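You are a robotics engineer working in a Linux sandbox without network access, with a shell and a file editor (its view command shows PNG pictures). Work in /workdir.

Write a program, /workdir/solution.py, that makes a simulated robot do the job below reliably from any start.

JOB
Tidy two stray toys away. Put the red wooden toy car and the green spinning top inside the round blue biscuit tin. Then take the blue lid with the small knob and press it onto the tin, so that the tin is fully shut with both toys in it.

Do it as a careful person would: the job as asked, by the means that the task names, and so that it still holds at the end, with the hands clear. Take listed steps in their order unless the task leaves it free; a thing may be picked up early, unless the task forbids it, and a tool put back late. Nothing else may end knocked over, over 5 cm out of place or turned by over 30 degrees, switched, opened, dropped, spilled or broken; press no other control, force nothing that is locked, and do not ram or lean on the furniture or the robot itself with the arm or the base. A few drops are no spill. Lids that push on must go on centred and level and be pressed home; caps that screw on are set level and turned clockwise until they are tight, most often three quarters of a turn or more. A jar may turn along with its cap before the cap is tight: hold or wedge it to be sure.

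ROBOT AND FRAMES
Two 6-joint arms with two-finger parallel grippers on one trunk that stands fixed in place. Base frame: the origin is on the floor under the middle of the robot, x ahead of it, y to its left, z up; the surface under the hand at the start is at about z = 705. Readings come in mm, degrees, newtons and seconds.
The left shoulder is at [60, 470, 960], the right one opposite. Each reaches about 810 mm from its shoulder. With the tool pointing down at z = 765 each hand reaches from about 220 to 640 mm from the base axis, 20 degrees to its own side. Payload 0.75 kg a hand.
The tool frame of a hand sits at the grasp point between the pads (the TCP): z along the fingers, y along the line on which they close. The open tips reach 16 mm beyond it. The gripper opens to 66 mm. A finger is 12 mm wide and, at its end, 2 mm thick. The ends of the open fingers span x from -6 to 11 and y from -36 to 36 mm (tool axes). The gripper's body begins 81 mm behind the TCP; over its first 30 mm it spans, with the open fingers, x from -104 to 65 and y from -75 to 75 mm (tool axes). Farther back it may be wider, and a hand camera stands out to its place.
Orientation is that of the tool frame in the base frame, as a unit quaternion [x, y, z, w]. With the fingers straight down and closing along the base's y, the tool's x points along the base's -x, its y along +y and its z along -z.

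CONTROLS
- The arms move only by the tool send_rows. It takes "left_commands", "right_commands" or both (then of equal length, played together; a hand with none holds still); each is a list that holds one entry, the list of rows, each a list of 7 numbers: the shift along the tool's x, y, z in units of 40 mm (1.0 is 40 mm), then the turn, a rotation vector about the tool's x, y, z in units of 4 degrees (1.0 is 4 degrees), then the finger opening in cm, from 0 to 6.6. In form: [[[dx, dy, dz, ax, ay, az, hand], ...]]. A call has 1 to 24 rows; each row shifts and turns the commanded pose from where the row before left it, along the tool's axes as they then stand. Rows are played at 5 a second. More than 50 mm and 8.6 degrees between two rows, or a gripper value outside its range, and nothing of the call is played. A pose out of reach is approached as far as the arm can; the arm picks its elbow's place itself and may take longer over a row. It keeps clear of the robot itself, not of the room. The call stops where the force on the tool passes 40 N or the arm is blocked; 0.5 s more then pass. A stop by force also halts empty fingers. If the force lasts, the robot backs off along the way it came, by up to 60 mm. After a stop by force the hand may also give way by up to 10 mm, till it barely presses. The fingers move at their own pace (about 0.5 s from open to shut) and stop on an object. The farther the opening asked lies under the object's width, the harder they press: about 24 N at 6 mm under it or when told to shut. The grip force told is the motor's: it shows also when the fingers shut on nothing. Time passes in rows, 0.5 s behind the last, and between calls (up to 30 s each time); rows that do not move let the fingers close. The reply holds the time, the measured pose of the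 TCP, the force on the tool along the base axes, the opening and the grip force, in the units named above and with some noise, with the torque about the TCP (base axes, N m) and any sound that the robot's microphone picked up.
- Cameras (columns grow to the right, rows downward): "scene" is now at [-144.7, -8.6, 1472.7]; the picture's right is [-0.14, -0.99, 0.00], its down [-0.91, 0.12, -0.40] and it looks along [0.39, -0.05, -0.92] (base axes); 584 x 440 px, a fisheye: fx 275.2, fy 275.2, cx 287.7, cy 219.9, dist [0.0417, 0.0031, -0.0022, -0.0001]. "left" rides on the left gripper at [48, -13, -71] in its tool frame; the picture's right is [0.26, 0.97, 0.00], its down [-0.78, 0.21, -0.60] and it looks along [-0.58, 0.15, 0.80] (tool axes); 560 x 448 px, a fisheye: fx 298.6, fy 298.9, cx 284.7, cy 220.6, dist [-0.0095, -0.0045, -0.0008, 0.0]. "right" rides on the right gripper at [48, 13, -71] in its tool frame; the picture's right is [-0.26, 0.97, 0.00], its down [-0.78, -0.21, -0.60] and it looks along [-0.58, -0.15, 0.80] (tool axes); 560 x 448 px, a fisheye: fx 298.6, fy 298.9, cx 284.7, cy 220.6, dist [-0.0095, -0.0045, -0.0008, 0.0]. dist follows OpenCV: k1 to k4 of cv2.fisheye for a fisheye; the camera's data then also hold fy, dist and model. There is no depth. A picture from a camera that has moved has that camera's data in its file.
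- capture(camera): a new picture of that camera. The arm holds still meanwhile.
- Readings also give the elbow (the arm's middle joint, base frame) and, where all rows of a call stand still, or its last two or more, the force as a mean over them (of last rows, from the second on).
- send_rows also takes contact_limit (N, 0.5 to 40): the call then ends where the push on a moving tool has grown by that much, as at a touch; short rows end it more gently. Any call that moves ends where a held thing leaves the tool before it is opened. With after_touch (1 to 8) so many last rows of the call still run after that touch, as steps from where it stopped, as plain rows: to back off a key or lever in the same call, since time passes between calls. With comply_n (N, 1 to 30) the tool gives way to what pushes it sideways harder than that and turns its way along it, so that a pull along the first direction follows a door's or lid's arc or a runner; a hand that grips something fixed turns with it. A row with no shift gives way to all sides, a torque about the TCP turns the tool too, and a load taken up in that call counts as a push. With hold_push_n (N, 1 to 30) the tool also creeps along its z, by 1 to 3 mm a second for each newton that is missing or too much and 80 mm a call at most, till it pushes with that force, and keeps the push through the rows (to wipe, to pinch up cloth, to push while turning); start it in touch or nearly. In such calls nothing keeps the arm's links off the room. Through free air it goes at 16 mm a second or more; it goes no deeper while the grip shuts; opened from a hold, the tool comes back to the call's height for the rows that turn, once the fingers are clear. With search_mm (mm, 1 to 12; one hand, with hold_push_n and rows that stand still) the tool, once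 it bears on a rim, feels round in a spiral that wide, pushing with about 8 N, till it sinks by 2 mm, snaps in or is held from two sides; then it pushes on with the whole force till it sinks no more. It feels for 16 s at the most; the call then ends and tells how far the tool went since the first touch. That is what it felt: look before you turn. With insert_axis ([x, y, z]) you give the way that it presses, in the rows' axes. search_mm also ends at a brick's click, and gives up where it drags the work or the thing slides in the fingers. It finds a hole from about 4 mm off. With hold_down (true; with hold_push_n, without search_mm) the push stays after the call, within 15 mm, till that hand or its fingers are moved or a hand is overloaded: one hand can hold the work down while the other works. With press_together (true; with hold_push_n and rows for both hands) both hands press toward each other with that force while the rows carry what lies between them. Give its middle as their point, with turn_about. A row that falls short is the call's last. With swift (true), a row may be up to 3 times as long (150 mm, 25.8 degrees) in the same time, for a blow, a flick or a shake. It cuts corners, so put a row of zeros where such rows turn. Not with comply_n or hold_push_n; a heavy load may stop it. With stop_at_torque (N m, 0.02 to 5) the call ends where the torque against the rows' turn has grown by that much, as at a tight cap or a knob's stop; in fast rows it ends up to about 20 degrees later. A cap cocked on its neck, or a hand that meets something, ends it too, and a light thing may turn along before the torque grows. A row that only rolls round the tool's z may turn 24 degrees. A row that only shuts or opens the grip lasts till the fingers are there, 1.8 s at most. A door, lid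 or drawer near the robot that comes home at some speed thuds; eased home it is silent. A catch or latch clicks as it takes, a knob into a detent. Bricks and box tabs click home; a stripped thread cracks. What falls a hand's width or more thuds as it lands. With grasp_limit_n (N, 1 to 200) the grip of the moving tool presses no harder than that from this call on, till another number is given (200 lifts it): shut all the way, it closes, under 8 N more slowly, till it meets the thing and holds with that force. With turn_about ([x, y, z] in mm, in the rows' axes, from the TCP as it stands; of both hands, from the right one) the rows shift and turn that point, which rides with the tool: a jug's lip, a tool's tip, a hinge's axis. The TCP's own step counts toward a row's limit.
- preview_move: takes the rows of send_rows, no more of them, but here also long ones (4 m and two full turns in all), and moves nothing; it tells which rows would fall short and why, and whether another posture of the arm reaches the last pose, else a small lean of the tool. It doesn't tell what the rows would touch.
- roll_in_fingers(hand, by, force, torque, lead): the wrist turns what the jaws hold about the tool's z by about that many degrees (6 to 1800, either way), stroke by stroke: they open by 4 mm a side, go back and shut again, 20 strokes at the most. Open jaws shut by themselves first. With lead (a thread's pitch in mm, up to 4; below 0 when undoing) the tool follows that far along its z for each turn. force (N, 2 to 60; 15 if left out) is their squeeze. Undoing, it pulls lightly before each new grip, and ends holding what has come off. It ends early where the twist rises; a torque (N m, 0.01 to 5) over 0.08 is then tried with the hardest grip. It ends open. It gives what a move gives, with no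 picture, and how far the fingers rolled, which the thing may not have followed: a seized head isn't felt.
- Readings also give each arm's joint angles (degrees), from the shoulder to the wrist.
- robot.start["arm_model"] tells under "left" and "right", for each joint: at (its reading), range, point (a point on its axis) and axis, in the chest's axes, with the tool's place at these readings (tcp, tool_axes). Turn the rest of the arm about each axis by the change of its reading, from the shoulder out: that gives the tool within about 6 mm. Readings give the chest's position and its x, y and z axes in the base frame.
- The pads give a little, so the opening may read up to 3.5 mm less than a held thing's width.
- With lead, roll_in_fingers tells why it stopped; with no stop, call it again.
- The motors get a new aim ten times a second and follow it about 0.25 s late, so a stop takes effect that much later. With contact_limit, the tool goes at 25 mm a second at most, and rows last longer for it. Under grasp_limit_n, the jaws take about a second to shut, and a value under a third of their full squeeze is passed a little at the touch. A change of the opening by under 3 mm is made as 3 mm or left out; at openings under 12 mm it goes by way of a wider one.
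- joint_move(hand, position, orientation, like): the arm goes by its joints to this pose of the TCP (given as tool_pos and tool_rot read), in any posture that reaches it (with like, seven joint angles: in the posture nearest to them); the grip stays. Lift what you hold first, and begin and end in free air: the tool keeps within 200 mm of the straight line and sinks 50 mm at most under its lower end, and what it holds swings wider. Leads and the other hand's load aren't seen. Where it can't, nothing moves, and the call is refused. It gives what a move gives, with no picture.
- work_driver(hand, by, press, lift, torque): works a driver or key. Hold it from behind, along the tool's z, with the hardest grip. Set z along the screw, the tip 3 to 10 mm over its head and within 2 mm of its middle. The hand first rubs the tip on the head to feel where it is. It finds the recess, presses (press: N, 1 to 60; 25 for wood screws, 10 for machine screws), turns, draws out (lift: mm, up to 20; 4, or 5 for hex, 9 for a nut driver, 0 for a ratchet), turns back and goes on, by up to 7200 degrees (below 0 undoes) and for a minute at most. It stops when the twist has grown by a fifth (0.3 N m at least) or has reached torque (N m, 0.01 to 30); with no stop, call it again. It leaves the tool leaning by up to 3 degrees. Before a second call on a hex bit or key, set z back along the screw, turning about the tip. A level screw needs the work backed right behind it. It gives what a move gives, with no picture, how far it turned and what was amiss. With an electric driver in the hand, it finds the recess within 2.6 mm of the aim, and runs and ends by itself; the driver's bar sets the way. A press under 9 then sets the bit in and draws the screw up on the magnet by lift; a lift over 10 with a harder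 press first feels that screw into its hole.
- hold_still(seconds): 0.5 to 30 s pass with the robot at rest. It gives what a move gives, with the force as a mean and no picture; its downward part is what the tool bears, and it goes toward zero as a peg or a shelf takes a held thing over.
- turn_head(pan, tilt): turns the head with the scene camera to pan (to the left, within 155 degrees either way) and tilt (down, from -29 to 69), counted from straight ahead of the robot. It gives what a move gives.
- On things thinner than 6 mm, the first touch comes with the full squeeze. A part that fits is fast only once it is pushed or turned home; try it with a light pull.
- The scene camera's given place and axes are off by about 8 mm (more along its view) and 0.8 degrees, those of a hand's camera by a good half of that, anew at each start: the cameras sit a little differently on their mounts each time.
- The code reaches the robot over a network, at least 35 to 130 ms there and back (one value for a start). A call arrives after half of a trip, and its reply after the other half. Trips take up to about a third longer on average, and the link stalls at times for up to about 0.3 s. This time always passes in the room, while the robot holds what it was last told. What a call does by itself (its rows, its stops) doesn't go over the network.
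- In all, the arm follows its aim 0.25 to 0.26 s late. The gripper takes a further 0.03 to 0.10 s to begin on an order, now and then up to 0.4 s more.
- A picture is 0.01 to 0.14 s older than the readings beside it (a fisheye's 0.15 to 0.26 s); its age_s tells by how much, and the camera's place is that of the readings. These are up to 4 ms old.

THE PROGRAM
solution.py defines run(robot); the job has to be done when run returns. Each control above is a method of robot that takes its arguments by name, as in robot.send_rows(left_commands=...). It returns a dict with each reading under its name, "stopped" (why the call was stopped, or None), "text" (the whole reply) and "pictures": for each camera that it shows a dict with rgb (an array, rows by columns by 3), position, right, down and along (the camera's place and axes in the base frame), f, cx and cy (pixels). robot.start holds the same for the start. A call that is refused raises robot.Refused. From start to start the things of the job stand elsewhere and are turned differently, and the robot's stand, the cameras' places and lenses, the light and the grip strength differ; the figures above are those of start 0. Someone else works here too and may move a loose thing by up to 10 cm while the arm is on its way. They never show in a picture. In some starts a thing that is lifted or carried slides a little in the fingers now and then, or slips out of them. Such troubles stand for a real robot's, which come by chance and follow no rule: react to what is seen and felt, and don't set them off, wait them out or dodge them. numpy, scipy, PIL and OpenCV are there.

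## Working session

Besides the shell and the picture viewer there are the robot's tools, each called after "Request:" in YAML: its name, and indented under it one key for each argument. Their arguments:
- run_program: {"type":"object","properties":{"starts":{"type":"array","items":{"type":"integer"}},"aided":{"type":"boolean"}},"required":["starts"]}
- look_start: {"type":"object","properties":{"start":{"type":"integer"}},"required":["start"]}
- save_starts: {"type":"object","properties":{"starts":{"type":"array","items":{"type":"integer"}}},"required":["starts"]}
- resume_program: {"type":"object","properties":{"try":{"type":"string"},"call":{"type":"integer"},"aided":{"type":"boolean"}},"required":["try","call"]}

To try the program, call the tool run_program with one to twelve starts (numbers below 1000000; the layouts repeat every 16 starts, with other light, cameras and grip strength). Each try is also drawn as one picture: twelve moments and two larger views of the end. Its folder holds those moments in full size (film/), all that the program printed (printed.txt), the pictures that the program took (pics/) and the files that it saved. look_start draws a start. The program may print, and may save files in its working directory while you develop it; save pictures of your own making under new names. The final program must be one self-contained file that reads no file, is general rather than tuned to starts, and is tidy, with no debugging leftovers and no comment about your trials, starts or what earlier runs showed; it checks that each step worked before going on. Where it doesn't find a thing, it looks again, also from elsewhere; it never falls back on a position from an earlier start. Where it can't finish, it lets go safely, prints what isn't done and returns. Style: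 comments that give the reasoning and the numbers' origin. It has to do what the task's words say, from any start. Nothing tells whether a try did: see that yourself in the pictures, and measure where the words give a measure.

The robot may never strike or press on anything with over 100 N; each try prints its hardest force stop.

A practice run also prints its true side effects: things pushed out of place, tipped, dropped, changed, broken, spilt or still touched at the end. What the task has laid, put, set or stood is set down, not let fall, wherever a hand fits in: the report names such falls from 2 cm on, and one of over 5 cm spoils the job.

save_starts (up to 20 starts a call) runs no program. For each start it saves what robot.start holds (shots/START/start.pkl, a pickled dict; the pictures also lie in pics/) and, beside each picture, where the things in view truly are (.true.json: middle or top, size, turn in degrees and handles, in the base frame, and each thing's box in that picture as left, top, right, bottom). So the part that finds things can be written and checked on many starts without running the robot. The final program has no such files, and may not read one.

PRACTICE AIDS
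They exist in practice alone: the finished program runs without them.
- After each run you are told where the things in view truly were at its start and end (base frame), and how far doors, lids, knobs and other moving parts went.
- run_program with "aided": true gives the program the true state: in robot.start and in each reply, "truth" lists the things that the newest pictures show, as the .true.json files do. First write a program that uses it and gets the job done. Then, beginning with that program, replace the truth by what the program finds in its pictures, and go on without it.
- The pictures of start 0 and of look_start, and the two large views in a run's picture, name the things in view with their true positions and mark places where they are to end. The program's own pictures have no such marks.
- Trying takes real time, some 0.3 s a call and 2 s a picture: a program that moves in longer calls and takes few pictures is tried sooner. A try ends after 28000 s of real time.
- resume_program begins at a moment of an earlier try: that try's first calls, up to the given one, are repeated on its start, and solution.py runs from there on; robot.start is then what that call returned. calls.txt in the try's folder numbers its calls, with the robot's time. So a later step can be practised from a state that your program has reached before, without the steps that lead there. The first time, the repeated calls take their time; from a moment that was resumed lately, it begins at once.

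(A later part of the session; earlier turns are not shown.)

Request:
resume_program:
  try: "027_start1016"
  call: 170
  aided: true

```text
start 1016: the program ran to its end; ended at 282 s after 9 calls; force stops 0; side effects: none; picture: runs/028_start1016/film.png
truly, at the start (base frame, mm): toy car middle [362.0, 228.0, 736.0], turned -120.0 degrees; biscuit tin middle [381.0, -5.0, 747.0], turned 91.0 degrees; spinning top middle [524.0, 37.0, 728.0], turned -98.0 degrees; front wheels of the red toy car middle [344.0, 197.0, 721.0], turned to 0.0 degrees (shut 0.0, open 360.0); rear wheels of the red toy car middle [380.0, 259.0, 721.0], turned to 0.0 degrees (shut 0.0, open 360.0); lid middle [450.0, -250.0, 722.0], turned -90.0 degrees; left birch drawer middle [431.0, 194.0, 591.0], slid to 0.0 (shut 0.0, open 304.0); blue stacking ring middle [635.0, -20.0, 714.0], turned -90.0 degrees; blue cylinder block middle [658.0, -143.0, 724.0], turned -73.0 degrees
truly, at the end (base frame, mm): biscuit tin middle [381.0, -5.0, 747.0], turned 91.0 degrees; lid middle [381.0, -5.0, 794.0], turned -64.0 degrees; blue stacking ring middle [635.0, -20.0, 714.0], turned -90.0 degrees; blue cylinder block middle [658.0, -143.0, 724.0], turned -73.0 degrees; red cube block middle [680.0, -90.0, 721.0], turned -90.0 degrees; left birch drawer middle [431.0, 194.0, 591.0], slid to 0.0 (shut 0.0, open 304.0); middle birch drawer middle [431.0, -228.0, 591.0], slid to 0.0 (shut 0.0, open 304.0); green stacking ring middle [715.0, 35.0, 714.0], turned -90.0 degrees; yellow triangle block middle [685.0, -193.0, 724.0], turned -56.0 degrees; green hexagon block middle [658.0, -249.0, 724.0], turned -39.0 degrees
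truly, parts that move: front wheels of the red toy car turns from 0 (shut) to 360 (open) degrees: 0 at the start, -286.7 to 0 on the way, -286.7 at the end; rear wheels of the red toy car turns from 0 (shut) to 360 (open) degrees: 0 at the start, -286.6 to 0 on the way, -286.6 at the end; left birch drawer slides from 0 (shut) to 304 (open) mm: 0 at the start, 0 to 0 on the way, 0 at the end; rear wheels of the blue toy car turns from 0 (shut) to 360 (open) degrees: 0 at the start, 0 to 0 on the way, 0 at the end; front wheels of the blue toy car turns from 0 (shut) to 360 (open) degrees: 0 at the start, 0 to 0 on the way, 0 at the end; middle birch drawer slides from 0 (shut) to 304 (open) mm: 0 at the start, 0 to 0 on the way, 0 at the end; top grey drawer slides from 0 (shut) to 296 (open) mm: 0 at the start, 0 to 0 on the way, 0 at the end; shape sorter lid turns from 0 (shut) to 115 (open) degrees: -0 at the start, -0 to -0 on the way, -0 at the end
0]}
head25 {'name': 'left birch drawer', 'centre': [431.0, 194.0, 591.0], 'handles': [[250.0, 194.0, 610.0]], 'moves': 'slides', 'axis': [-1.0, 0.0, 0.0], 'now': 0.0, 'shut_open': [0.0, 304.0]}
head25 {'name': 'middle birch drawer', 'centre': [431.0, -228.0, 591.0], 'handles': [[250.0, -227.0, 610.0]], 'moves': 'slides', 'axis': [-1.0, 0.0, 0.0], 'now': 0.0, 'shut_open': [0.0, 304.0]}
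head25 {'name': 'green stacking ring', 'centre': [715.0, 35.0, 714.0], 'size': [72.0, 72.0, 18.0], 'yaw': -90.0, 'tilt': 0, 'foot_top_z': [705.0, 723.0]}
head25 {'name': 'yellow triangle block', 'centre': [685.0, -193.0, 724.0], 'size': [39.0, 34.0, 38.0], 'yaw': -56.0, 'tilt': 0, 'foot_top_z': [705.0, 743.0]}
head25 {'name': 'green hexagon block', 'centre': [658.0, -249.0, 724.0], 'size': [39.0, 34.0, 38.0], 'yaw': -39.0, 'tilt': 0, 'foot_top_z': [705.0, 743.0]}
head-25 {'name': 'biscuit tin', 'centre': [381.0, -5.0, 747.0], 'size': [196.0, 196.0, 85.0], 'yaw': 91.0, 'tilt': 0, 'foot_top_z': [705.0, 790.0]}
head-25 {'name': 'lid', 'centre': [381.0, -5.0, 794.0], 'size': [202.0, 202.0, 34.0], 'yaw': -64.0, 'tilt': 0, 'foot_top_z': [777.0, 811.0], 'handles': [[381.0, -5.0, 807.0]]}
head-25 {'name': 'blue stacking ring', 'centre': [635.0, -20.0, 714.0], 'size': [60.0, 60.0, 18.0], 'yaw': -90.0, 'tilt': 0, 'foot_top_z': [705.0, 723.0]}
head-25 {'name': 'blue cylinder block', 'centre': [658.0, -143.0, 724.0], 'size': [34.0, 34.0, 38.0], 'yaw': -73.0, 'tilt': 0, 'foot_top_z': [705.0, 743.0]}
head-25 {'name': 'red cube block', 'centre': [680.0, -90.0, 721.0], 'size': [32.0, 32.0, 32.0], 'yaw': -90.0, 'tilt': 0, 'foot_top_z': [705.0, 737.0]}
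head-25 {'name': 'left birch drawer', 'centre': [431.0, 194.0, 591.0], 'handles': [[250.0, 194.0, 610.0]], 'moves': 'slides', 'axis': [-1.0, 0.0, 0.0], 'now': 0.0, 'shut_open': [0.0, 304.0]}
head-25 {'name': 'middle birch drawer', 'centre': [431.0, -228.0, 591.0], 'handles': [[250.0, -227.0, 610.0]], 'moves': 'slides', 'axis': [-1.0, 0.0, 0.0], 'now': 0.0, 'shut_open': [0.0, 304.0]}
head-25 {'name': 'green stacking ring', 'centre': [715.0, 35.0, 714.0], 'size': [72.0, 72.0, 18.0], 'yaw': -90.0, 'tilt': 0, 'foot_top_z': [705.0, 723.0]}
head-25 {'name': 'yellow triangle block', 'centre': [685.0, -193.0, 724.0], 'size': [39.0, 34.0, 38.0], 'yaw': -56.0, 'tilt': 0, 'foot_top_z': [705.0, 743.0]}
head-25 {'name': 'green hexagon block', 'centre': [658.0, -249.0, 724.0], 'size': [39.0, 34.0, 38.0], 'yaw': -39.0, 'tilt': 0, 'foot_top_z': [705.0, 743.0]}
```

Request:
resume_program:
  try: "027_start1018"
  call: 156
  aided: true

```text
start 1018: the program ran to its end; ended at 259 s after 9 calls; force stops 0; side effects: none; picture: runs/029_start1018/film.png
truly, at the start (base frame, mm): toy car middle [367.0, 306.0, 736.0], turned -143.0 degrees; biscuit tin middle [330.0, -30.0, 747.0], turned -90.0 degrees; spinning top middle [553.0, 72.0, 728.0], turned 95.0 degrees; lid middle [400.0, -250.0, 722.0], turned -90.0 degrees; front wheels of the red toy car middle [338.0, 284.0, 721.0], turned to 0.0 degrees (shut 0.0, open 360.0); rear wheels of the red toy car middle [396.0, 328.0, 721.0], turned to 0.0 degrees (shut 0.0, open 360.0); blue cylinder block middle [608.0, -143.0, 724.0], turned -73.0 degrees; blue stacking ring middle [585.0, -20.0, 714.0], turned -90.0 degrees; red cube block middle [630.0, -90.0, 721.0], turned -90.0 degrees; green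 hexagon block middle [608.0, -249.0, 724.0], turned -39.0 degrees; yellow triangle block middle [635.0, -193.0, 724.0], turned -56.0 degrees
truly, at the end (base frame, mm): biscuit tin middle [331.0, -30.0, 747.0], turned -90.0 degrees; lid middle [331.0, -30.0, 794.0], turned -63.0 degrees; blue stacking ring middle [585.0, -20.0, 714.0], turned -90.0 degrees; blue cylinder block middle [608.0, -143.0, 724.0], turned -73.0 degrees; red cube block middle [630.0, -90.0, 721.0], turned -90.0 degrees; middle birch drawer middle [381.0, -228.0, 591.0], slid to 0.0 (shut 0.0, open 304.0); left birch drawer middle [381.0, 194.0, 591.0], slid to 0.0 (shut 0.0, open 304.0); yellow triangle block middle [635.0, -193.0, 724.0], turned -56.0 degrees; green stacking ring middle [665.0, 35.0, 714.0], turned -90.0 degrees; green hexagon block middle [608.0, -249.0, 724.0], turned -39.0 degrees
truly, parts that move: front wheels of the red toy car turns from 0 (shut) to 360 (open) degrees: 0 at the start, 0 to 0.2 on the way, 0.1 at the end; rear wheels of the red toy car turns from 0 (shut) to 360 (open) degrees: 0 at the start, 0 to 0.7 on the way, 0.6 at the end; rear wheels of the blue toy car turns from 0 (shut) to 360 (open) degrees: 0 at the start, 0 to 0 on the way, 0 at the end; front wheels of the blue toy car turns from 0 (shut) to 360 (open) degrees: 0 at the start, 0 to 0 on the way, 0 at the end; shape sorter lid turns from 0 (shut) to 115 (open) degrees: -0 at the start, -0 to -0 on the way, -0 at the end; middle birch drawer slides from 0 (shut) to 304 (open) mm: 0 at the start, 0 to 0 on the way, 0 at the end; left birch drawer slides from 0 (shut) to 304 (open) mm: 0 at the start, 0 to 0 on the way, 0 at the end
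head25 {'name': 'middle birch drawer', 'centre': [381.0, -228.0, 591.0], 'handles': [[200.0, -228.0, 610.0]], 'moves': 'slides', 'axis': [-1.0, 0.0, 0.0], 'now': 0.0, 'shut_open': [0.0, 304.0]}
head25 {'name': 'left birch drawer', 'centre': [381.0, 194.0, 591.0], 'handles': [[200.0, 194.0, 610.0]], 'moves': 'slides', 'axis': [-1.0, 0.0, 0.0], 'now': 0.0, 'shut_open': [0.0, 304.0]}
head25 {'name': 'yellow triangle block', 'centre': [635.0, -193.0, 724.0], 'size': [39.0, 34.0, 38.0], 'yaw': -56.0, 'tilt': 0, 'foot_top_z': [705.0, 743.0]}
head25 {'name': 'green stacking ring', 'centre': [665.0, 35.0, 714.0], 'size': [72.0, 72.0, 18.0], 'yaw': -90.0, 'tilt': 0, 'foot_top_z': [705.0, 723.0]}
head25 {'name': 'green hexagon block', 'centre': [608.0, -249.0, 724.0], 'size': [39.0, 34.0, 38.0], 'yaw': -39.0, 'tilt': 0, 'foot_top_z': [705.0, 743.0]}
head-25 {'name': 'biscuit tin', 'centre': [331.0, -30.0, 747.0], 'size': [196.0, 196.0, 85.0], 'yaw': -90.0, 'tilt': 0, 'foot_top_z': [705.0, 790.0]}
head-25 {'name': 'lid', 'centre': [331.0, -30.0, 794.0], 'size': [202.0, 202.0, 34.0], 'yaw': -63.0, 'tilt': 0, 'foot_top_z': [777.0, 811.0], 'handles': [[331.0, -30.0, 807.0]]}
head-25 {'name': 'blue stacking ring', 'centre': [585.0, -20.0, 714.0], 'size': [60.0, 60.0, 18.0], 'yaw': -90.0, 'tilt': 0, 'foot_top_z': [705.0, 723.0]}
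head-25 {'name': 'blue cylinder block', 'centre': [608.0, -143.0, 724.0], 'size': [34.0, 34.0, 38.0], 'yaw': -73.0, 'tilt': 0, 'foot_top_z': [705.0, 743.0]}
head-25 {'name': 'red cube block', 'centre': [630.0, -90.0, 721.0], 'size': [32.0, 32.0, 32.0], 'yaw': -90.0, 'tilt': 0, 'foot_top_z': [705.0, 737.0]}
head-25 {'name': 'middle birch drawer', 'centre': [381.0, -228.0, 591.0], 'handles': [[200.0, -228.0, 610.0]], 'moves': 'slides', 'axis': [-1.0, 0.0, 0.0], 'now': 0.0, 'shut_open': [0.0, 304.0]}
head-25 {'name': 'left birch drawer', 'centre': [381.0, 194.0, 591.0], 'handles': [[200.0, 194.0, 610.0]], 'moves': 'slides', 'axis': [-1.0, 0.0, 0.0], 'now': 0.0, 'shut_open': [0.0, 304.0]}
head-25 {'name': 'yellow triangle block', 'centre': [635.0, -193.0, 724.0], 'size': [39.0, 34.0, 38.0], 'yaw': -56.0, 'tilt': 0, 'foot_top_z': [705.0, 743.0]}
head-25 {'name': 'green stacking ring', 'centre': [665.0, 35.0, 714.0], 'size': [72.0, 72.0, 18.0], 'yaw': -90.0, 'tilt': 0, 'foot_top_z': [705.0, 723.0]}
head-25 {'name': 'green hexagon block', 'centre': [608.0, -249.0, 724.0], 'size': [39.0, 34.0, 38.0], 'yaw': -39.0, 'tilt': 0, 'foot_top_z': [705.0, 743.0]}
```

```bash
cd /workdir && tail -6 runs/027_start1017/calls.txt && cat > solution.py <<'EOF'
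def run(robot):
    robot.turn_head(pan=0, tilt=60)
    for t in robot.capture(camera="scene").get("truth", []) or []:
        if t["name"] in ("lid", "biscuit tin", "toy car", "spinning top"):
            print(t)
EOF
```

```text
165 266.3 s send_rows
166 266.4 s capture
167 269.5 s send_rows
168 270.3 s joint_move
169 274.1 s send_rows
170 275.0 s joint_move
```

Request:
resume_program:
  try: "026_start1000"
  call: 191
  aided: true

```text
start 1000: the program ran to its end; ended at 296 s after 2 calls; force stops 0; side effects: none; picture: runs/030_start1000/film.png
truly, at the start (base frame, mm): toy car middle [362.0, 228.0, 736.0], turned -120.0 degrees; biscuit tin middle [381.0, -5.0, 747.0], turned 91.0 degrees; spinning top middle [524.0, 37.0, 728.0], turned -98.0 degrees; front wheels of the red toy car middle [344.0, 197.0, 721.0], turned to 0.0 degrees (shut 0.0, open 360.0); rear wheels of the red toy car middle [380.0, 259.0, 721.0], turned to 0.0 degrees (shut 0.0, open 360.0); lid middle [450.0, -250.0, 722.0], turned -90.0 degrees
truly, at the end (base frame, mm): toy car middle [355.0, 7.0, 740.0], turned 50.0 degrees; biscuit tin middle [376.0, -14.0, 747.0], turned 91.0 degrees; spinning top middle [409.0, -39.0, 731.0], turned -50.0 degrees; toy car middle [410.0, -524.0, 736.0], turned -90.0 degrees; rear wheels of the blue toy car middle [410.0, -488.0, 721.0], turned to 0.0 degrees (shut 0.0, open 360.0); front wheels of the blue toy car middle [410.0, -560.0, 721.0], turned to 0.0 degrees (shut 0.0, open 360.0); glockenspiel mallet middle [562.0, -420.0, 713.0], turned -90.0 degrees; sponge middle [585.0, -635.0, 721.0]; toy glockenspiel middle [650.0, -420.0, 718.0], turned -90.0 degrees
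truly, parts that move: front wheels of the red toy car turns from 0 (shut) to 360 (open) degrees: 0 at the start, -1.4 to 0.1 on the way, -0.7 at the end; rear wheels of the red toy car turns from 0 (shut) to 360 (open) degrees: 0 at the start, -3.3 to 0.6 on the way, -3.3 at the end; rear wheels of the blue toy car turns from 0 (shut) to 360 (open) degrees: 0 at the start, 0 to 0 on the way, 0 at the end; front wheels of the blue toy car turns from 0 (shut) to 360 (open) degrees: 0 at the start, 0 to 0 on the way, 0 at the end; middle birch drawer slides from 0 (shut) to 304 (open) mm: 0 at the start, 0 to 0 on the way, 0 at the end; left birch drawer slides from 0 (shut) to 304 (open) mm: 0 at the start, 0 to 0 on the way, 0 at the end; top grey drawer slides from 0 (shut) to 296 (open) mm: 0 at the start, 0 to 0 on the way, 0 at the end; shape sorter lid turns from 0 (shut) to 115 (open) degrees: -0 at the start, -0 to -0 on the way, -0 at the end
{'name': 'toy car', 'centre': [355.0, 7.0, 740.0], 'size': [125.0, 62.0, 62.0], 'yaw': 50.0, 'tilt': 0, 'foot_top_z': [709.0, 771.0]}
{'name': 'biscuit tin', 'centre': [376.0, -14.0, 747.0], 'size': [196.0, 196.0, 85.0], 'yaw': 91.0, 'tilt': 0, 'foot_top_z': [705.0, 790.0]}
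{'name': 'spinning top', 'centre': [409.0, -39.0, 731.0], 'size': [68.0, 50.0, 45.0], 'yaw': -50.0, 'tilt': 16, 'foot_top_z': [703.0, 760.0]}
{'name': 'toy car', 'centre': [410.0, -524.0, 736.0], 'size': [125.0, 62.0, 62.0], 'yaw': -90.0, 'tilt': 0, 'foot_top_z': [705.0, 767.0]}
```

Request:
resume_program:
  try: "026_start1001"
  call: 162
  aided: true

```text
start 1001: the program ran to its end; ended at 259 s after 2 calls; force stops 0; side effects: none; picture: runs/031_start1001/film.png
truly, at the start (base frame, mm): toy car middle [366.0, 210.0, 736.0], turned -159.0 degrees; biscuit tin middle [375.0, -11.0, 747.0], turned 167.0 degrees; spinning top middle [553.0, 56.0, 728.0], turned 174.0 degrees; lid middle [450.0, -250.0, 722.0], turned -90.0 degrees; front wheels of the red toy car middle [332.0, 197.0, 721.0], turned to 0.0 degrees (shut 0.0, open 360.0); rear wheels of the red toy car middle [400.0, 223.0, 721.0], turned to 0.0 degrees (shut 0.0, open 360.0); blue cylinder block middle [658.0, -143.0, 724.0], turned -73.0 degrees; green hexagon block middle [658.0, -249.0, 724.0], turned -39.0 degrees; blue stacking ring middle [635.0, -20.0, 714.0], turned -90.0 degrees; yellow triangle block middle [685.0, -193.0, 724.0], turned -56.0 degrees; red cube block middle [680.0, -90.0, 721.0], turned -90.0 degrees; middle birch drawer middle [431.0, -228.0, 591.0], slid to 0.0 (shut 0.0, open 304.0); rear wheels of the blue toy car middle [410.0, -488.0, 721.0], turned to 0.0 degrees (shut 0.0, open 360.0); glockenspiel mallet middle [562.0, -420.0, 713.0], turned -90.0 degrees; toy car middle [410.0, -524.0, 736.0], turned -90.0 degrees; toy glockenspiel middle [650.0, -420.0, 718.0], turned -90.0 degrees
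truly, at the end (base frame, mm): toy car middle [352.0, 2.0, 740.0], turned -118.0 degrees; biscuit tin middle [369.0, -16.0, 747.0], turned 167.0 degrees; spinning top middle [404.0, -65.0, 732.0], turned 152.0 degrees; toy car middle [410.0, -524.0, 736.0], turned -90.0 degrees; rear wheels of the blue toy car middle [410.0, -488.0, 721.0], turned to 0.0 degrees (shut 0.0, open 360.0); front wheels of the blue toy car middle [410.0, -560.0, 721.0], turned to 0.0 degrees (shut 0.0, open 360.0); glockenspiel mallet middle [562.0, -420.0, 713.0], turned -90.0 degrees; toy glockenspiel middle [650.0, -420.0, 718.0], turned -90.0 degrees; sponge middle [585.0, -635.0, 721.0]
truly, parts that move: front wheels of the red toy car turns from 0 (shut) to 360 (open) degrees: 0 at the start, -3.6 to 4.8 on the way, 4.8 at the end; rear wheels of the red toy car turns from 0 (shut) to 360 (open) degrees: 0 at the start, -4.4 to 0 on the way, -3 at the end; middle birch drawer slides from 0 (shut) to 304 (open) mm: 0 at the start, 0 to 0 on the way, 0 at the end; rear wheels of the blue toy car turns from 0 (shut) to 360 (open) degrees: 0 at the start, 0 to 0 on the way, 0 at the end; front wheels of the blue toy car turns from 0 (shut) to 360 (open) degrees: 0 at the start, 0 to 0 on the way, 0 at the end; left birch drawer slides from 0 (shut) to 304 (open) mm: 0 at the start, 0 to 0 on the way, 0 at the end; shape sorter lid turns from 0 (shut) to 115 (open) degrees: -0 at the start, -0 to -0 on the way, -0 at the end
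{'name': 'toy car', 'centre': [352.0, 2.0, 740.0], 'size': [125.0, 62.0, 62.0], 'yaw': -118.0, 'tilt': 0, 'foot_top_z': [709.0, 771.0]}
{'name': 'biscuit tin', 'centre': [369.0, -16.0, 747.0], 'size': [196.0, 196.0, 85.0], 'yaw': 167.0, 'tilt': 0, 'foot_top_z': [705.0, 790.0]}
{'name': 'spinning top', 'centre': [404.0, -65.0, 732.0], 'size': [68.0, 50.0, 45.0], 'yaw': 152.0, 'tilt': 0, 'foot_top_z': [709.0, 754.0]}
{'name': 'toy car', 'centre': [410.0, -524.0, 736.0], 'size': [125.0, 62.0, 62.0], 'yaw': -90.0, 'tilt': 0, 'foot_top_z': [705.0, 767.0]}
```

Request:
resume_program:
  try: "026_start1002"
  call: 157
  aided: true

```text
start 1002: the program ran to its end; ended at 242 s after 2 calls; force stops 0; side effects: none; picture: runs/032_start1002/film.png
truly, at the start (base frame, mm): toy car middle [367.0, 306.0, 736.0], turned -143.0 degrees; biscuit tin middle [330.0, -30.0, 747.0], turned -90.0 degrees; spinning top middle [553.0, 72.0, 728.0], turned 95.0 degrees; front wheels of the red toy car middle [338.0, 284.0, 721.0], turned to 0.0 degrees (shut 0.0, open 360.0); rear wheels of the red toy car middle [396.0, 328.0, 721.0], turned to 0.0 degrees (shut 0.0, open 360.0); lid middle [400.0, -250.0, 722.0], turned -90.0 degrees; blue stacking ring middle [585.0, -20.0, 714.0], turned -90.0 degrees; left birch drawer middle [381.0, 194.0, 591.0], slid to 0.0 (shut 0.0, open 304.0)
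truly, at the end (base frame, mm): toy car middle [298.0, -30.0, 740.0], turned -93.0 degrees; biscuit tin middle [330.0, -30.0, 747.0], turned -90.0 degrees; spinning top middle [365.0, -33.0, 735.0], turned -11.0 degrees; toy car middle [360.0, -524.0, 736.0], turned -90.0 degrees; rear wheels of the blue toy car middle [360.0, -488.0, 721.0], turned to 0.0 degrees (shut 0.0, open 360.0); front wheels of the blue toy car middle [360.0, -560.0, 721.0], turned to 0.0 degrees (shut 0.0, open 360.0); glockenspiel mallet middle [512.0, -420.0, 713.0], turned -90.0 degrees; toy glockenspiel middle [600.0, -420.0, 718.0], turned -90.0 degrees; sponge middle [535.0, -635.0, 721.0]; green hexagon block middle [608.0, -249.0, 724.0], turned -39.0 degrees
truly, parts that move: front wheels of the red toy car turns from 0 (shut) to 360 (open) degrees: 0 at the start, 0 to 4.5 on the way, 4.2 at the end; rear wheels of the red toy car turns from 0 (shut) to 360 (open) degrees: 0 at the start, -1.9 to 2.3 on the way, -1.9 at the end; left birch drawer slides from 0 (shut) to 304 (open) mm: 0 at the start, 0 to 0 on the way, 0 at the end; rear wheels of the blue toy car turns from 0 (shut) to 360 (open) degrees: 0 at the start, 0 to 0 on the way, 0 at the end; front wheels of the blue toy car turns from 0 (shut) to 360 (open) degrees: 0 at the start, 0 to 0 on the way, 0 at the end; middle birch drawer slides from 0 (shut) to 304 (open) mm: 0 at the start, 0 to 0 on the way, 0 at the end; top grey drawer slides from 0 (shut) to 296 (open) mm: 0 at the start, 0 to 0 on the way, 0 at the end; shape sorter lid turns from 0 (shut) to 115 (open) degrees: -0 at the start, -0 to -0 on the way, -0 at the end
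{'name': 'toy car', 'centre': [298.0, -30.0, 740.0], 'size': [125.0, 62.0, 62.0], 'yaw': -93.0, 'tilt': 0, 'foot_top_z': [709.0, 771.0]}
{'name': 'biscuit tin', 'centre': [330.0, -30.0, 747.0], 'size': [196.0, 196.0, 85.0], 'yaw': -90.0, 'tilt': 0, 'foot_top_z': [705.0, 790.0]}
{'name': 'spinning top', 'centre': [365.0, -33.0, 735.0], 'size': [68.0, 50.0, 45.0], 'yaw': -11.0, 'tilt': 57, 'foot_top_z': [694.0, 776.0]}
{'name': 'toy car', 'centre': [360.0, -524.0, 736.0], 'size': [125.0, 62.0, 62.0], 'yaw': -90.0, 'tilt': 0, 'foot_top_z': [705.0, 767.0]}
```

Request:
resume_program:
  try: "027_start1017"
  call: 170
  aided: true

```text
start 1017: the program ran to its end; ended at 276 s after 2 calls; force stops 0; side effects: none; picture: runs/033_start1017/film.png
truly, at the start (base frame, mm): toy car middle [366.0, 210.0, 736.0], turned -159.0 degrees; biscuit tin middle [375.0, -11.0, 747.0], turned 167.0 degrees; spinning top middle [553.0, 56.0, 728.0], turned 174.0 degrees; front wheels of the red toy car middle [332.0, 197.0, 721.0], turned to 0.0 degrees (shut 0.0, open 360.0); rear wheels of the red toy car middle [400.0, 223.0, 721.0], turned to 0.0 degrees (shut 0.0, open 360.0); lid middle [450.0, -250.0, 722.0], turned -90.0 degrees; left birch drawer middle [431.0, 194.0, 591.0], slid to 0.0 (shut 0.0, open 304.0)
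truly, at the end (base frame, mm): toy car middle [373.0, 17.0, 740.0], turned 168.0 degrees; biscuit tin middle [375.0, -11.0, 747.0], turned 167.0 degrees; spinning top middle [367.0, -41.0, 735.0], turned -94.0 degrees; toy car middle [410.0, -524.0, 736.0], turned -90.0 degrees; rear wheels of the blue toy car middle [410.0, -488.0, 721.0], turned to 0.0 degrees (shut 0.0, open 360.0); front wheels of the blue toy car middle [410.0, -560.0, 721.0], turned to 0.0 degrees (shut 0.0, open 360.0); glockenspiel mallet middle [562.0, -420.0, 713.0], turned -90.0 degrees; toy glockenspiel middle [650.0, -420.0, 718.0], turned -90.0 degrees; sponge middle [585.0, -635.0, 721.0]
truly, parts that move: front wheels of the red toy car turns from 0 (shut) to 360 (open) degrees: 0 at the start, -2.7 to 0.2 on the way, -2.7 at the end; rear wheels of the red toy car turns from 0 (shut) to 360 (open) degrees: 0 at the start, -2.7 to 2 on the way, -2.7 at the end; left birch drawer slides from 0 (shut) to 304 (open) mm: 0 at the start, 0 to 0 on the way, 0 at the end; rear wheels of the blue toy car turns from 0 (shut) to 360 (open) degrees: 0 at the start, 0 to 0 on the way, 0 at the end; front wheels of the blue toy car turns from 0 (shut) to 360 (open) degrees: 0 at the start, 0 to 0 on the way, 0 at the end; middle birch drawer slides from 0 (shut) to 304 (open) mm: 0 at the start, 0 to 0 on the way, 0 at the end; shape sorter lid turns from 0 (shut) to 115 (open) degrees: -0 at the start, -0 to -0 on the way, -0 at the end
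{'name': 'toy car', 'centre': [373.0, 17.0, 740.0], 'size': [125.0, 62.0, 62.0], 'yaw': 168.0, 'tilt': 0, 'foot_top_z': [709.0, 771.0]}
{'name': 'biscuit tin', 'centre': [375.0, -11.0, 747.0], 'size': [196.0, 196.0, 85.0], 'yaw': 167.0, 'tilt': 0, 'foot_top_z': [705.0, 790.0]}
{'name': 'spinning top', 'centre': [367.0, -41.0, 735.0], 'size': [68.0, 50.0, 45.0], 'yaw': -94.0, 'tilt': 60, 'foot_top_z': [690.0, 780.0]}
{'name': 'toy car', 'centre': [410.0, -524.0, 736.0], 'size': [125.0, 62.0, 62.0], 'yaw': -90.0, 'tilt': 0, 'foot_top_z': [705.0, 767.0]}
```

```bash
cd /workdir && cp dev/final_candidate_1.py solution.py && cmp solution.py runs/027_start1023/solution.py && cmp solution.py runs/026_start1000/solution.py && echo "restored, identical to the tested program" && python3 -m py_compile solution.py && wc -l solution.py && grep -nE "open\(|truth|pickle|imwrite|np\.load|DEV|dbg" solution.py
```

```text
restored, identical to the tested program
1728 solution.py
```

```bash
cd /workdir && cmp solution.py dev/final_candidate_1.py && echo "final in place"; for d in 028_start1016 029_start1018 030_start1000 031_start1001 032_start1002 033_start1017; do echo $d; ls runs/$d runs/$d/pics runs/$d/film | tr '\n' ' ' | cut -c1-900; echo; done
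```

```text
final in place
028_start1016
runs/028_start1016: calls.txt film film.png pics printed.txt solution.py  runs/028_start1016/film: 00_0s.png 01_24s.png 02_50s.png 03_71s.png 04_92s.png 05_112s.png 06_142s.png 07_169s.png 08_200s.png 09_239s.png 10_278s.png 11_282s.png  runs/028_start1016/pics: 202_right.json 202_right.png 203_scene.json 203_scene.png 204_left.json 204_left.png 205_right.json 205_right.png 207_scene.json 207_scene.png 209_scene.json 209_scene.png 211_scene.json 211_scene.png 

029_start1018
runs/029_start1018: calls.txt film film.png pics printed.txt solution.py  runs/029_start1018/film: 00_0s.png 01_24s.png 02_44s.png 03_70s.png 04_88s.png 05_108s.png 06_133s.png 07_163s.png 08_192s.png 09_240s.png 10_256s.png 11_259s.png  runs/029_start1018/pics: 187_right.json 187_right.png 188_scene.json 188_scene.png 189_left.json 189_left.png 190_right.json 190_right.png 192_scene.json 192_scene.png 194_scene.json 194_scene.png 196_scene.json 196_scene.png 

030_start1000
runs/030_start1000: calls.txt film film.png pics printed.txt solution.py  runs/030_start1000/film: 00_0s.png 01_22s.png 02_41s.png 03_67s.png 04_85s.png 05_103s.png 06_122s.png 07_150s.png 08_180s.png 09_227s.png 10_268s.png 11_296s.png  runs/030_start1000/pics: 227_scene.json 227_scene.png 

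031_start1001
runs/031_start1001: calls.txt film film.png pics printed.txt solution.py  runs/031_start1001/film: 00_0s.png 01_22s.png 02_42s.png 03_59s.png 04_81s.png 05_99s.png 06_119s.png 07_143s.png 08_170s.png 09_205s.png 10_240s.png 11_259s.png  runs/031_start1001/pics: 196_scene.json 196_scene.png 

032_start1002
runs/032_start1002: calls.txt film film.png pics printed.txt solution.py  runs/032_start1002/film: 00_0s.png 01_22s.png 02_42s.png 03_53s.png 04_75s.png 05_92s.png 06_113s.png 07_138s.png 08_165s.png 09_186s.png 10_219s.png 11_242s.png  runs/032_start1002/pics: 189_scene.json 189_scene.png 

033_start1017
runs/033_start1017: calls.txt film film.png pics printed.txt solution.py  runs/033_start1017/film: 00_0s.png 01_24s.png 02_44s.png 03_61s.png 04_85s.png 05_104s.png 06_128s.png 07_152s.png 08_181s.png 09_215s.png 10_253s.png 11_276s.png  runs/033_start1017/pics: 204_scene.json 204_scene.png 
```

View /workdir/runs/030_start1000/film.png

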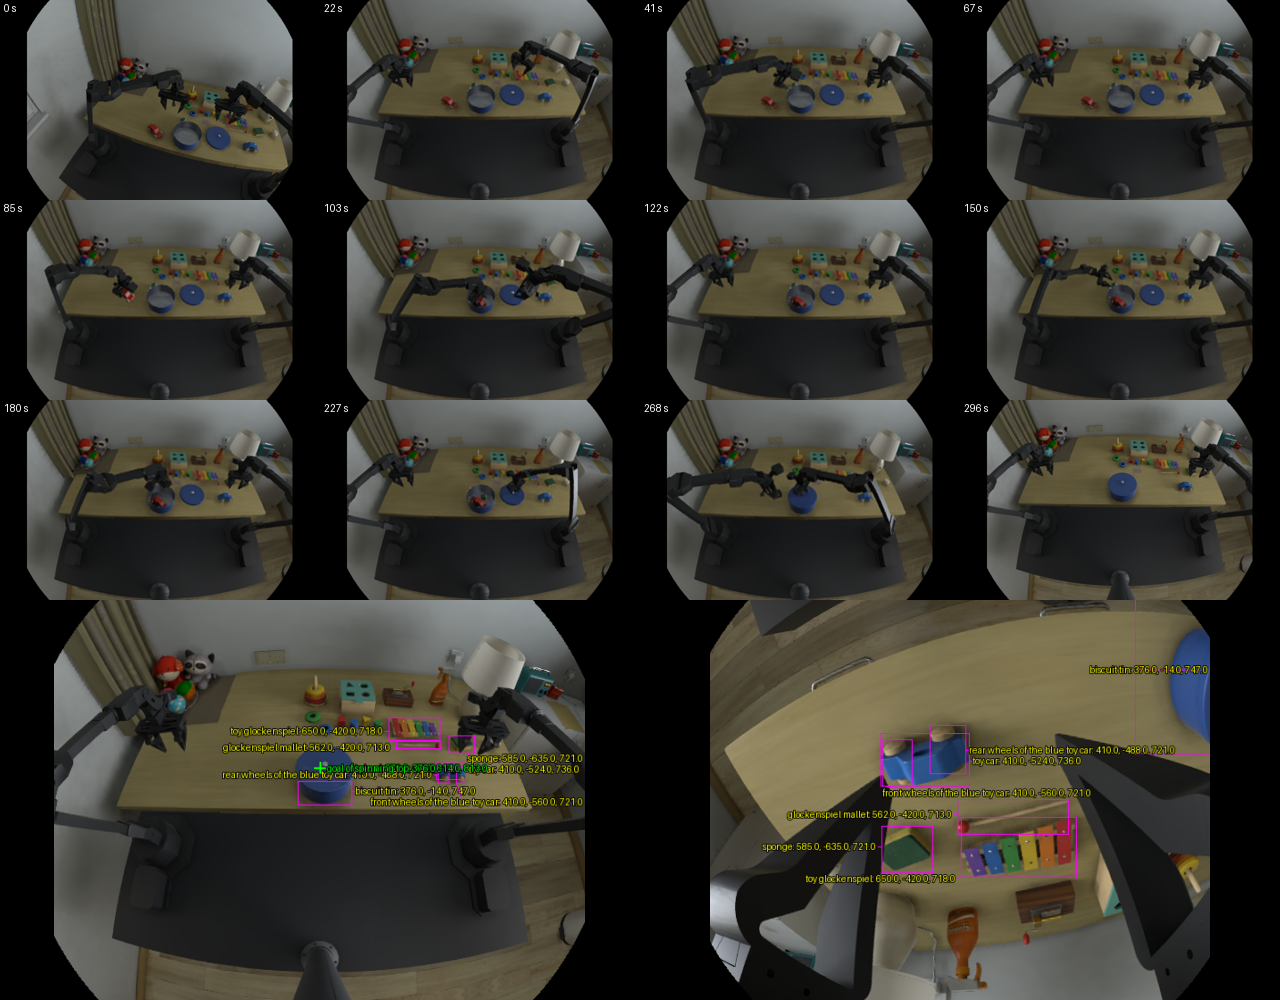

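```bash
cd /workdir && cat > solution.py <<'EOF'
def run(robot):
    def show(tag, r):
        for t in r.get("truth", []) or []:
            if t["name"] in ("lid", "biscuit tin"):
                print(tag, t)
    show("start", robot.start)
    for cam in ("right", "left", "scene"):
        show(cam, robot.capture(camera=cam))
EOF
```

```text
(no output)
```

Request:
resume_program:
  try: "026_start1000"
  call: 187
  aided: true

```text
start 1000: the program ran to its end; ended at 287 s after 3 calls; force stops 0; side effects: none; picture: runs/034_start1000/film.png
truly, at the start (base frame, mm): toy car middle [362.0, 228.0, 736.0], turned -120.0 degrees; biscuit tin middle [381.0, -5.0, 747.0], turned 91.0 degrees; spinning top middle [524.0, 37.0, 728.0], turned -98.0 degrees; front wheels of the red toy car middle [344.0, 197.0, 721.0], turned to 0.0 degrees (shut 0.0, open 360.0); rear wheels of the red toy car middle [380.0, 259.0, 721.0], turned to 0.0 degrees (shut 0.0, open 360.0); lid middle [450.0, -250.0, 722.0], turned -90.0 degrees
truly, at the end (base frame, mm): biscuit tin middle [376.0, -14.0, 747.0], turned 91.0 degrees; lid middle [376.0, -14.0, 793.0], turned -64.0 degrees; blue stacking ring middle [635.0, -20.0, 714.0], turned -90.0 degrees; blue cylinder block middle [658.0, -143.0, 724.0], turned -73.0 degrees; red cube block middle [680.0, -90.0, 721.0], turned -90.0 degrees; left birch drawer middle [431.0, 194.0, 591.0], slid to 0.0 (shut 0.0, open 304.0); middle birch drawer middle [431.0, -228.0, 591.0], slid to 0.0 (shut 0.0, open 304.0); green stacking ring middle [715.0, 35.0, 714.0], turned -90.0 degrees; yellow triangle block middle [685.0, -193.0, 724.0], turned -56.0 degrees; green hexagon block middle [658.0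, -249.0, 724.0], turned -39.0 degrees
truly, parts that move: front wheels of the red toy car turns from 0 (shut) to 360 (open) degrees: 0 at the start, -1.4 to 0.1 on the way, -0.7 at the end; rear wheels of the red toy car turns from 0 (shut) to 360 (open) degrees: 0 at the start, -3.3 to 0.6 on the way, -3.3 at the end; rear wheels of the blue toy car turns from 0 (shut) to 360 (open) degrees: 0 at the start, 0 to 0 on the way, 0 at the end; front wheels of the blue toy car turns from 0 (shut) to 360 (open) degrees: 0 at the start, 0 to 0 on the way, 0 at the end; middle birch drawer slides from 0 (shut) to 304 (open) mm: 0 at the start, 0 to 0 on the way, 0 at the end; left birch drawer slides from 0 (shut) to 304 (open) mm: 0 at the start, 0 to 0 on the way, 0 at the end; top grey drawer slides from 0 (shut) to 296 (open) mm: 0 at the start, 0 to 0 on the way, 0 at the end; shape sorter lid turns from 0 (shut) to 115 (open) degrees: -0 at the start, -0 to -0 on the way, -0 at the end
start {'name': 'biscuit tin', 'centre': [376.0, -14.0, 747.0], 'size': [196.0, 196.0, 85.0], 'yaw': 91.0, 'tilt': 0, 'foot_top_z': [705.0, 790.0]}
start {'name': 'lid', 'centre': [376.0, -14.0, 793.0], 'size': [202.0, 202.0, 34.0], 'yaw': -64.0, 'tilt': 0, 'foot_top_z': [776.0, 810.0], 'handles': [[376.0, -14.0, 805.0]]}
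right {'name': 'biscuit tin', 'centre': [376.0, -14.0, 747.0], 'size': [196.0, 196.0, 85.0], 'yaw': 91.0, 'tilt': 0, 'foot_top_z': [705.0, 790.0]}
right {'name': 'lid', 'centre': [376.0, -14.0, 793.0], 'size': [202.0, 202.0, 34.0], 'yaw': -64.0, 'tilt': 0, 'foot_top_z': [776.0, 810.0], 'handles': [[376.0, -14.0, 805.0]]}
left {'name': 'biscuit tin', 'centre': [376.0, -14.0, 747.0], 'size': [196.0, 196.0, 85.0], 'yaw': 91.0, 'tilt': 0, 'foot_top_z': [705.0, 790.0]}
left {'name': 'lid', 'centre': [376.0, -14.0, 793.0], 'size': [202.0, 202.0, 34.0], 'yaw': -64.0, 'tilt': 0, 'foot_top_z': [776.0, 810.0], 'handles': [[376.0, -14.0, 805.0]]}
scene {'name': 'biscuit tin', 'centre': [376.0, -14.0, 747.0], 'size': [196.0, 196.0, 85.0], 'yaw': 91.0, 'tilt': 0, 'foot_top_z': [705.0, 790.0]}
scene {'name': 'lid', 'centre': [376.0, -14.0, 793.0], 'size': [202.0, 202.0, 34.0], 'yaw': -64.0, 'tilt': 0, 'foot_top_z': [776.0, 810.0], 'handles': [[376.0, -14.0, 805.0]]}
```

Request:
resume_program:
  try: "026_start1001"
  call: 158
  aided: true

```text
start 1001: the program ran to its end; ended at 250 s after 3 calls; force stops 0; side effects: none; picture: runs/035_start1001/film.png
truly, at the start (base frame, mm): toy car middle [366.0, 210.0, 736.0], turned -159.0 degrees; biscuit tin middle [375.0, -11.0, 747.0], turned 167.0 degrees; spinning top middle [553.0, 56.0, 728.0], turned 174.0 degrees; lid middle [450.0, -250.0, 722.0], turned -90.0 degrees; front wheels of the red toy car middle [332.0, 197.0, 721.0], turned to 0.0 degrees (shut 0.0, open 360.0); rear wheels of the red toy car middle [400.0, 223.0, 721.0], turned to 0.0 degrees (shut 0.0, open 360.0); blue cylinder block middle [658.0, -143.0, 724.0], turned -73.0 degrees; green hexagon block middle [658.0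, -249.0, 724.0], turned -39.0 degrees; blue stacking ring middle [635.0, -20.0, 714.0], turned -90.0 degrees; yellow triangle block middle [685.0, -193.0, 724.0], turned -56.0 degrees; red cube block middle [680.0, -90.0, 721.0], turned -90.0 degrees; middle birch drawer middle [431.0, -228.0, 591.0], slid to 0.0 (shut 0.0, open 304.0); rear wheels of the blue toy car middle [410.0, -488.0, 721.0], turned to 0.0 degrees (shut 0.0, open 360.0); glockenspiel mallet middle [562.0, -420.0, 713.0], turned -90.0 degrees; toy car middle [410.0, -524.0, 736.0], turned -90.0 degrees; toy glockenspiel middle [650.0, -420.0, 718.0], turned -90.0 degrees
truly, at the end (base frame, mm): biscuit tin middle [369.0, -16.0, 747.0], turned 167.0 degrees; lid middle [369.0, -16.0, 793.0], turned -63.0 degrees; blue stacking ring middle [635.0, -20.0, 714.0], turned -90.0 degrees; blue cylinder block middle [658.0, -143.0, 724.0], turned -73.0 degrees; red cube block middle [680.0, -90.0, 721.0], turned -90.0 degrees; middle birch drawer middle [431.0, -228.0, 591.0], slid to 0.0 (shut 0.0, open 304.0); left birch drawer middle [431.0, 194.0, 591.0], slid to 0.0 (shut 0.0, open 304.0); green stacking ring middle [715.0, 35.0, 714.0], turned -90.0 degrees; yellow triangle block middle [685.0, -193.0, 724.0], turned -56.0 degrees; green hexagon block middle [658.0, -249.0, 724.0], turned -39.0 degrees
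truly, parts that move: front wheels of the red toy car turns from 0 (shut) to 360 (open) degrees: 0 at the start, -3.6 to 4.8 on the way, 4.8 at the end; rear wheels of the red toy car turns from 0 (shut) to 360 (open) degrees: 0 at the start, -4.4 to 0 on the way, -3 at the end; middle birch drawer slides from 0 (shut) to 304 (open) mm: 0 at the start, 0 to 0 on the way, 0 at the end; rear wheels of the blue toy car turns from 0 (shut) to 360 (open) degrees: 0 at the start, 0 to 0 on the way, 0 at the end; front wheels of the blue toy car turns from 0 (shut) to 360 (open) degrees: 0 at the start, 0 to 0 on the way, 0 at the end; left birch drawer slides from 0 (shut) to 304 (open) mm: 0 at the start, 0 to 0 on the way, 0 at the end; shape sorter lid turns from 0 (shut) to 115 (open) degrees: -0 at the start, -0 to -0 on the way, -0 at the end
start {'name': 'biscuit tin', 'centre': [369.0, -16.0, 747.0], 'size': [196.0, 196.0, 85.0], 'yaw': 167.0, 'tilt': 0, 'foot_top_z': [705.0, 790.0]}
start {'name': 'lid', 'centre': [369.0, -16.0, 793.0], 'size': [202.0, 202.0, 34.0], 'yaw': -63.0, 'tilt': 0, 'foot_top_z': [776.0, 810.0], 'handles': [[369.0, -16.0, 805.0]]}
right {'name': 'biscuit tin', 'centre': [369.0, -16.0, 747.0], 'size': [196.0, 196.0, 85.0], 'yaw': 167.0, 'tilt': 0, 'foot_top_z': [705.0, 790.0]}
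right {'name': 'lid', 'centre': [369.0, -16.0, 793.0], 'size': [202.0, 202.0, 34.0], 'yaw': -63.0, 'tilt': 0, 'foot_top_z': [776.0, 810.0], 'handles': [[369.0, -16.0, 805.0]]}
left {'name': 'biscuit tin', 'centre': [369.0, -16.0, 747.0], 'size': [196.0, 196.0, 85.0], 'yaw': 167.0, 'tilt': 0, 'foot_top_z': [705.0, 790.0]}
left {'name': 'lid', 'centre': [369.0, -16.0, 793.0], 'size': [202.0, 202.0, 34.0], 'yaw': -63.0, 'tilt': 0, 'foot_top_z': [776.0, 810.0], 'handles': [[369.0, -16.0, 805.0]]}
scene {'name': 'biscuit tin', 'centre': [369.0, -16.0, 747.0], 'size': [196.0, 196.0, 85.0], 'yaw': 167.0, 'tilt': 0, 'foot_top_z': [705.0, 790.0]}
scene {'name': 'lid', 'centre': [369.0, -16.0, 793.0], 'size': [202.0, 202.0, 34.0], 'yaw': -63.0, 'tilt': 0, 'foot_top_z': [776.0, 810.0], 'handles': [[369.0, -16.0, 805.0]]}
```

Request:
resume_program:
  try: "026_start1002"
  call: 153
  aided: true

```text
start 1002: the program ran to its end; ended at 232 s after 3 calls; force stops 0; side effects: none; picture: runs/036_start1002/film.png
truly, at the start (base frame, mm): toy car middle [367.0, 306.0, 736.0], turned -143.0 degrees; biscuit tin middle [330.0, -30.0, 747.0], turned -90.0 degrees; spinning top middle [553.0, 72.0, 728.0], turned 95.0 degrees; front wheels of the red toy car middle [338.0, 284.0, 721.0], turned to 0.0 degrees (shut 0.0, open 360.0); rear wheels of the red toy car middle [396.0, 328.0, 721.0], turned to 0.0 degrees (shut 0.0, open 360.0); lid middle [400.0, -250.0, 722.0], turned -90.0 degrees; blue stacking ring middle [585.0, -20.0, 714.0], turned -90.0 degrees; left birch drawer middle [381.0, 194.0, 591.0], slid to 0.0 (shut 0.0, open 304.0)
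truly, at the end (base frame, mm): biscuit tin middle [330.0, -30.0, 747.0], turned -90.0 degrees; lid middle [330.0, -30.0, 793.0], turned -64.0 degrees; blue stacking ring middle [585.0, -20.0, 714.0], turned -90.0 degrees; blue cylinder block middle [608.0, -143.0, 724.0], turned -73.0 degrees; red cube block middle [630.0, -90.0, 721.0], turned -90.0 degrees; middle birch drawer middle [381.0, -228.0, 591.0], slid to 0.0 (shut 0.0, open 304.0); left birch drawer middle [381.0, 194.0, 591.0], slid to 0.0 (shut 0.0, open 304.0); yellow triangle block middle [635.0, -193.0, 724.0], turned -56.0 degrees; green stacking ring middle [665.0, 35.0, 714.0], turned -90.0 degrees; green hexagon block middle [608.0, -249.0, 724.0], turned -39.0 degrees
truly, parts that move: front wheels of the red toy car turns from 0 (shut) to 360 (open) degrees: 0 at the start, 0 to 4.5 on the way, 4.2 at the end; rear wheels of the red toy car turns from 0 (shut) to 360 (open) degrees: 0 at the start, -1.9 to 2.3 on the way, -1.9 at the end; left birch drawer slides from 0 (shut) to 304 (open) mm: 0 at the start, 0 to 0 on the way, 0 at the end; rear wheels of the blue toy car turns from 0 (shut) to 360 (open) degrees: 0 at the start, 0 to 0 on the way, 0 at the end; front wheels of the blue toy car turns from 0 (shut) to 360 (open) degrees: 0 at the start, 0 to 0 on the way, 0 at the end; middle birch drawer slides from 0 (shut) to 304 (open) mm: 0 at the start, 0 to 0 on the way, 0 at the end; top grey drawer slides from 0 (shut) to 296 (open) mm: 0 at the start, 0 to 0 on the way, 0 at the end; shape sorter lid turns from 0 (shut) to 115 (open) degrees: -0 at the start, -0 to -0 on the way, -0 at the end
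start {'name': 'biscuit tin', 'centre': [330.0, -30.0, 747.0], 'size': [196.0, 196.0, 85.0], 'yaw': -90.0, 'tilt': 0, 'foot_top_z': [705.0, 790.0]}
start {'name': 'lid', 'centre': [330.0, -30.0, 793.0], 'size': [202.0, 202.0, 34.0], 'yaw': -64.0, 'tilt': 0, 'foot_top_z': [776.0, 810.0], 'handles': [[330.0, -30.0, 805.0]]}
right {'name': 'biscuit tin', 'centre': [330.0, -30.0, 747.0], 'size': [196.0, 196.0, 85.0], 'yaw': -90.0, 'tilt': 0, 'foot_top_z': [705.0, 790.0]}
right {'name': 'lid', 'centre': [330.0, -30.0, 793.0], 'size': [202.0, 202.0, 34.0], 'yaw': -64.0, 'tilt': 0, 'foot_top_z': [776.0, 810.0], 'handles': [[330.0, -30.0, 805.0]]}
left {'name': 'biscuit tin', 'centre': [330.0, -30.0, 747.0], 'size': [196.0, 196.0, 85.0], 'yaw': -90.0, 'tilt': 0, 'foot_top_z': [705.0, 790.0]}
left {'name': 'lid', 'centre': [330.0, -30.0, 793.0], 'size': [202.0, 202.0, 34.0], 'yaw': -64.0, 'tilt': 0, 'foot_top_z': [776.0, 810.0], 'handles': [[330.0, -30.0, 805.0]]}
scene {'name': 'biscuit tin', 'centre': [330.0, -30.0, 747.0], 'size': [196.0, 196.0, 85.0], 'yaw': -90.0, 'tilt': 0, 'foot_top_z': [705.0, 790.0]}
scene {'name': 'lid', 'centre': [330.0, -30.0, 793.0], 'size': [202.0, 202.0, 34.0], 'yaw': -64.0, 'tilt': 0, 'foot_top_z': [776.0, 810.0], 'handles': [[330.0, -30.0, 805.0]]}
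```

Request:
resume_program:
  try: "027_start1017"
  call: 166
  aided: true

```text
start 1017: the program ran to its end; ended at 267 s after 3 calls; force stops 0; side effects: none; picture: runs/037_start1017/film.png
truly, at the start (base frame, mm): toy car middle [366.0, 210.0, 736.0], turned -159.0 degrees; biscuit tin middle [375.0, -11.0, 747.0], turned 167.0 degrees; spinning top middle [553.0, 56.0, 728.0], turned 174.0 degrees; front wheels of the red toy car middle [332.0, 197.0, 721.0], turned to 0.0 degrees (shut 0.0, open 360.0); rear wheels of the red toy car middle [400.0, 223.0, 721.0], turned to 0.0 degrees (shut 0.0, open 360.0); lid middle [450.0, -250.0, 722.0], turned -90.0 degrees; left birch drawer middle [431.0, 194.0, 591.0], slid to 0.0 (shut 0.0, open 304.0)
truly, at the end (base frame, mm): biscuit tin middle [375.0, -11.0, 747.0], turned 167.0 degrees; lid middle [375.0, -11.0, 793.0], turned -63.0 degrees; blue stacking ring middle [635.0, -20.0, 714.0], turned -90.0 degrees; blue cylinder block middle [658.0, -143.0, 724.0], turned -73.0 degrees; red cube block middle [680.0, -90.0, 721.0], turned -90.0 degrees; left birch drawer middle [431.0, 194.0, 591.0], slid to 0.0 (shut 0.0, open 304.0); middle birch drawer middle [431.0, -228.0, 591.0], slid to 0.0 (shut 0.0, open 304.0); green stacking ring middle [715.0, 35.0, 714.0], turned -90.0 degrees; yellow triangle block middle [685.0, -193.0, 724.0], turned -56.0 degrees; green hexagon block middle [658.0, -249.0, 724.0], turned -39.0 degrees
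truly, parts that move: front wheels of the red toy car turns from 0 (shut) to 360 (open) degrees: 0 at the start, -2.7 to 0.2 on the way, -2.7 at the end; rear wheels of the red toy car turns from 0 (shut) to 360 (open) degrees: 0 at the start, -2.7 to 2 on the way, -2.7 at the end; left birch drawer slides from 0 (shut) to 304 (open) mm: 0 at the start, 0 to 0 on the way, 0 at the end; rear wheels of the blue toy car turns from 0 (shut) to 360 (open) degrees: 0 at the start, 0 to 0 on the way, 0 at the end; front wheels of the blue toy car turns from 0 (shut) to 360 (open) degrees: 0 at the start, 0 to 0 on the way, 0 at the end; middle birch drawer slides from 0 (shut) to 304 (open) mm: 0 at the start, 0 to 0 on the way, 0 at the end; shape sorter lid turns from 0 (shut) to 115 (open) degrees: -0 at the start, -0 to -0 on the way, -0 at the end
start {'name': 'biscuit tin', 'centre': [375.0, -11.0, 747.0], 'size': [196.0, 196.0, 85.0], 'yaw': 167.0, 'tilt': 0, 'foot_top_z': [705.0, 790.0]}
start {'name': 'lid', 'centre': [375.0, -11.0, 793.0], 'size': [202.0, 202.0, 34.0], 'yaw': -63.0, 'tilt': 0, 'foot_top_z': [776.0, 810.0], 'handles': [[375.0, -11.0, 805.0]]}
right {'name': 'biscuit tin', 'centre': [375.0, -11.0, 747.0], 'size': [196.0, 196.0, 85.0], 'yaw': 167.0, 'tilt': 0, 'foot_top_z': [705.0, 790.0]}
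right {'name': 'lid', 'centre': [375.0, -11.0, 793.0], 'size': [202.0, 202.0, 34.0], 'yaw': -63.0, 'tilt': 0, 'foot_top_z': [776.0, 810.0], 'handles': [[375.0, -11.0, 805.0]]}
left {'name': 'biscuit tin', 'centre': [375.0, -11.0, 747.0], 'size': [196.0, 196.0, 85.0], 'yaw': 167.0, 'tilt': 0, 'foot_top_z': [705.0, 790.0]}
left {'name': 'lid', 'centre': [375.0, -11.0, 793.0], 'size': [202.0, 202.0, 34.0], 'yaw': -63.0, 'tilt': 0, 'foot_top_z': [776.0, 810.0], 'handles': [[375.0, -11.0, 805.0]]}
scene {'name': 'biscuit tin', 'centre': [375.0, -11.0, 747.0], 'size': [196.0, 196.0, 85.0], 'yaw': 167.0, 'tilt': 0, 'foot_top_z': [705.0, 790.0]}
scene {'name': 'lid', 'centre': [375.0, -11.0, 793.0], 'size': [202.0, 202.0, 34.0], 'yaw': -63.0, 'tilt': 0, 'foot_top_z': [776.0, 810.0], 'handles': [[375.0, -11.0, 805.0]]}
```

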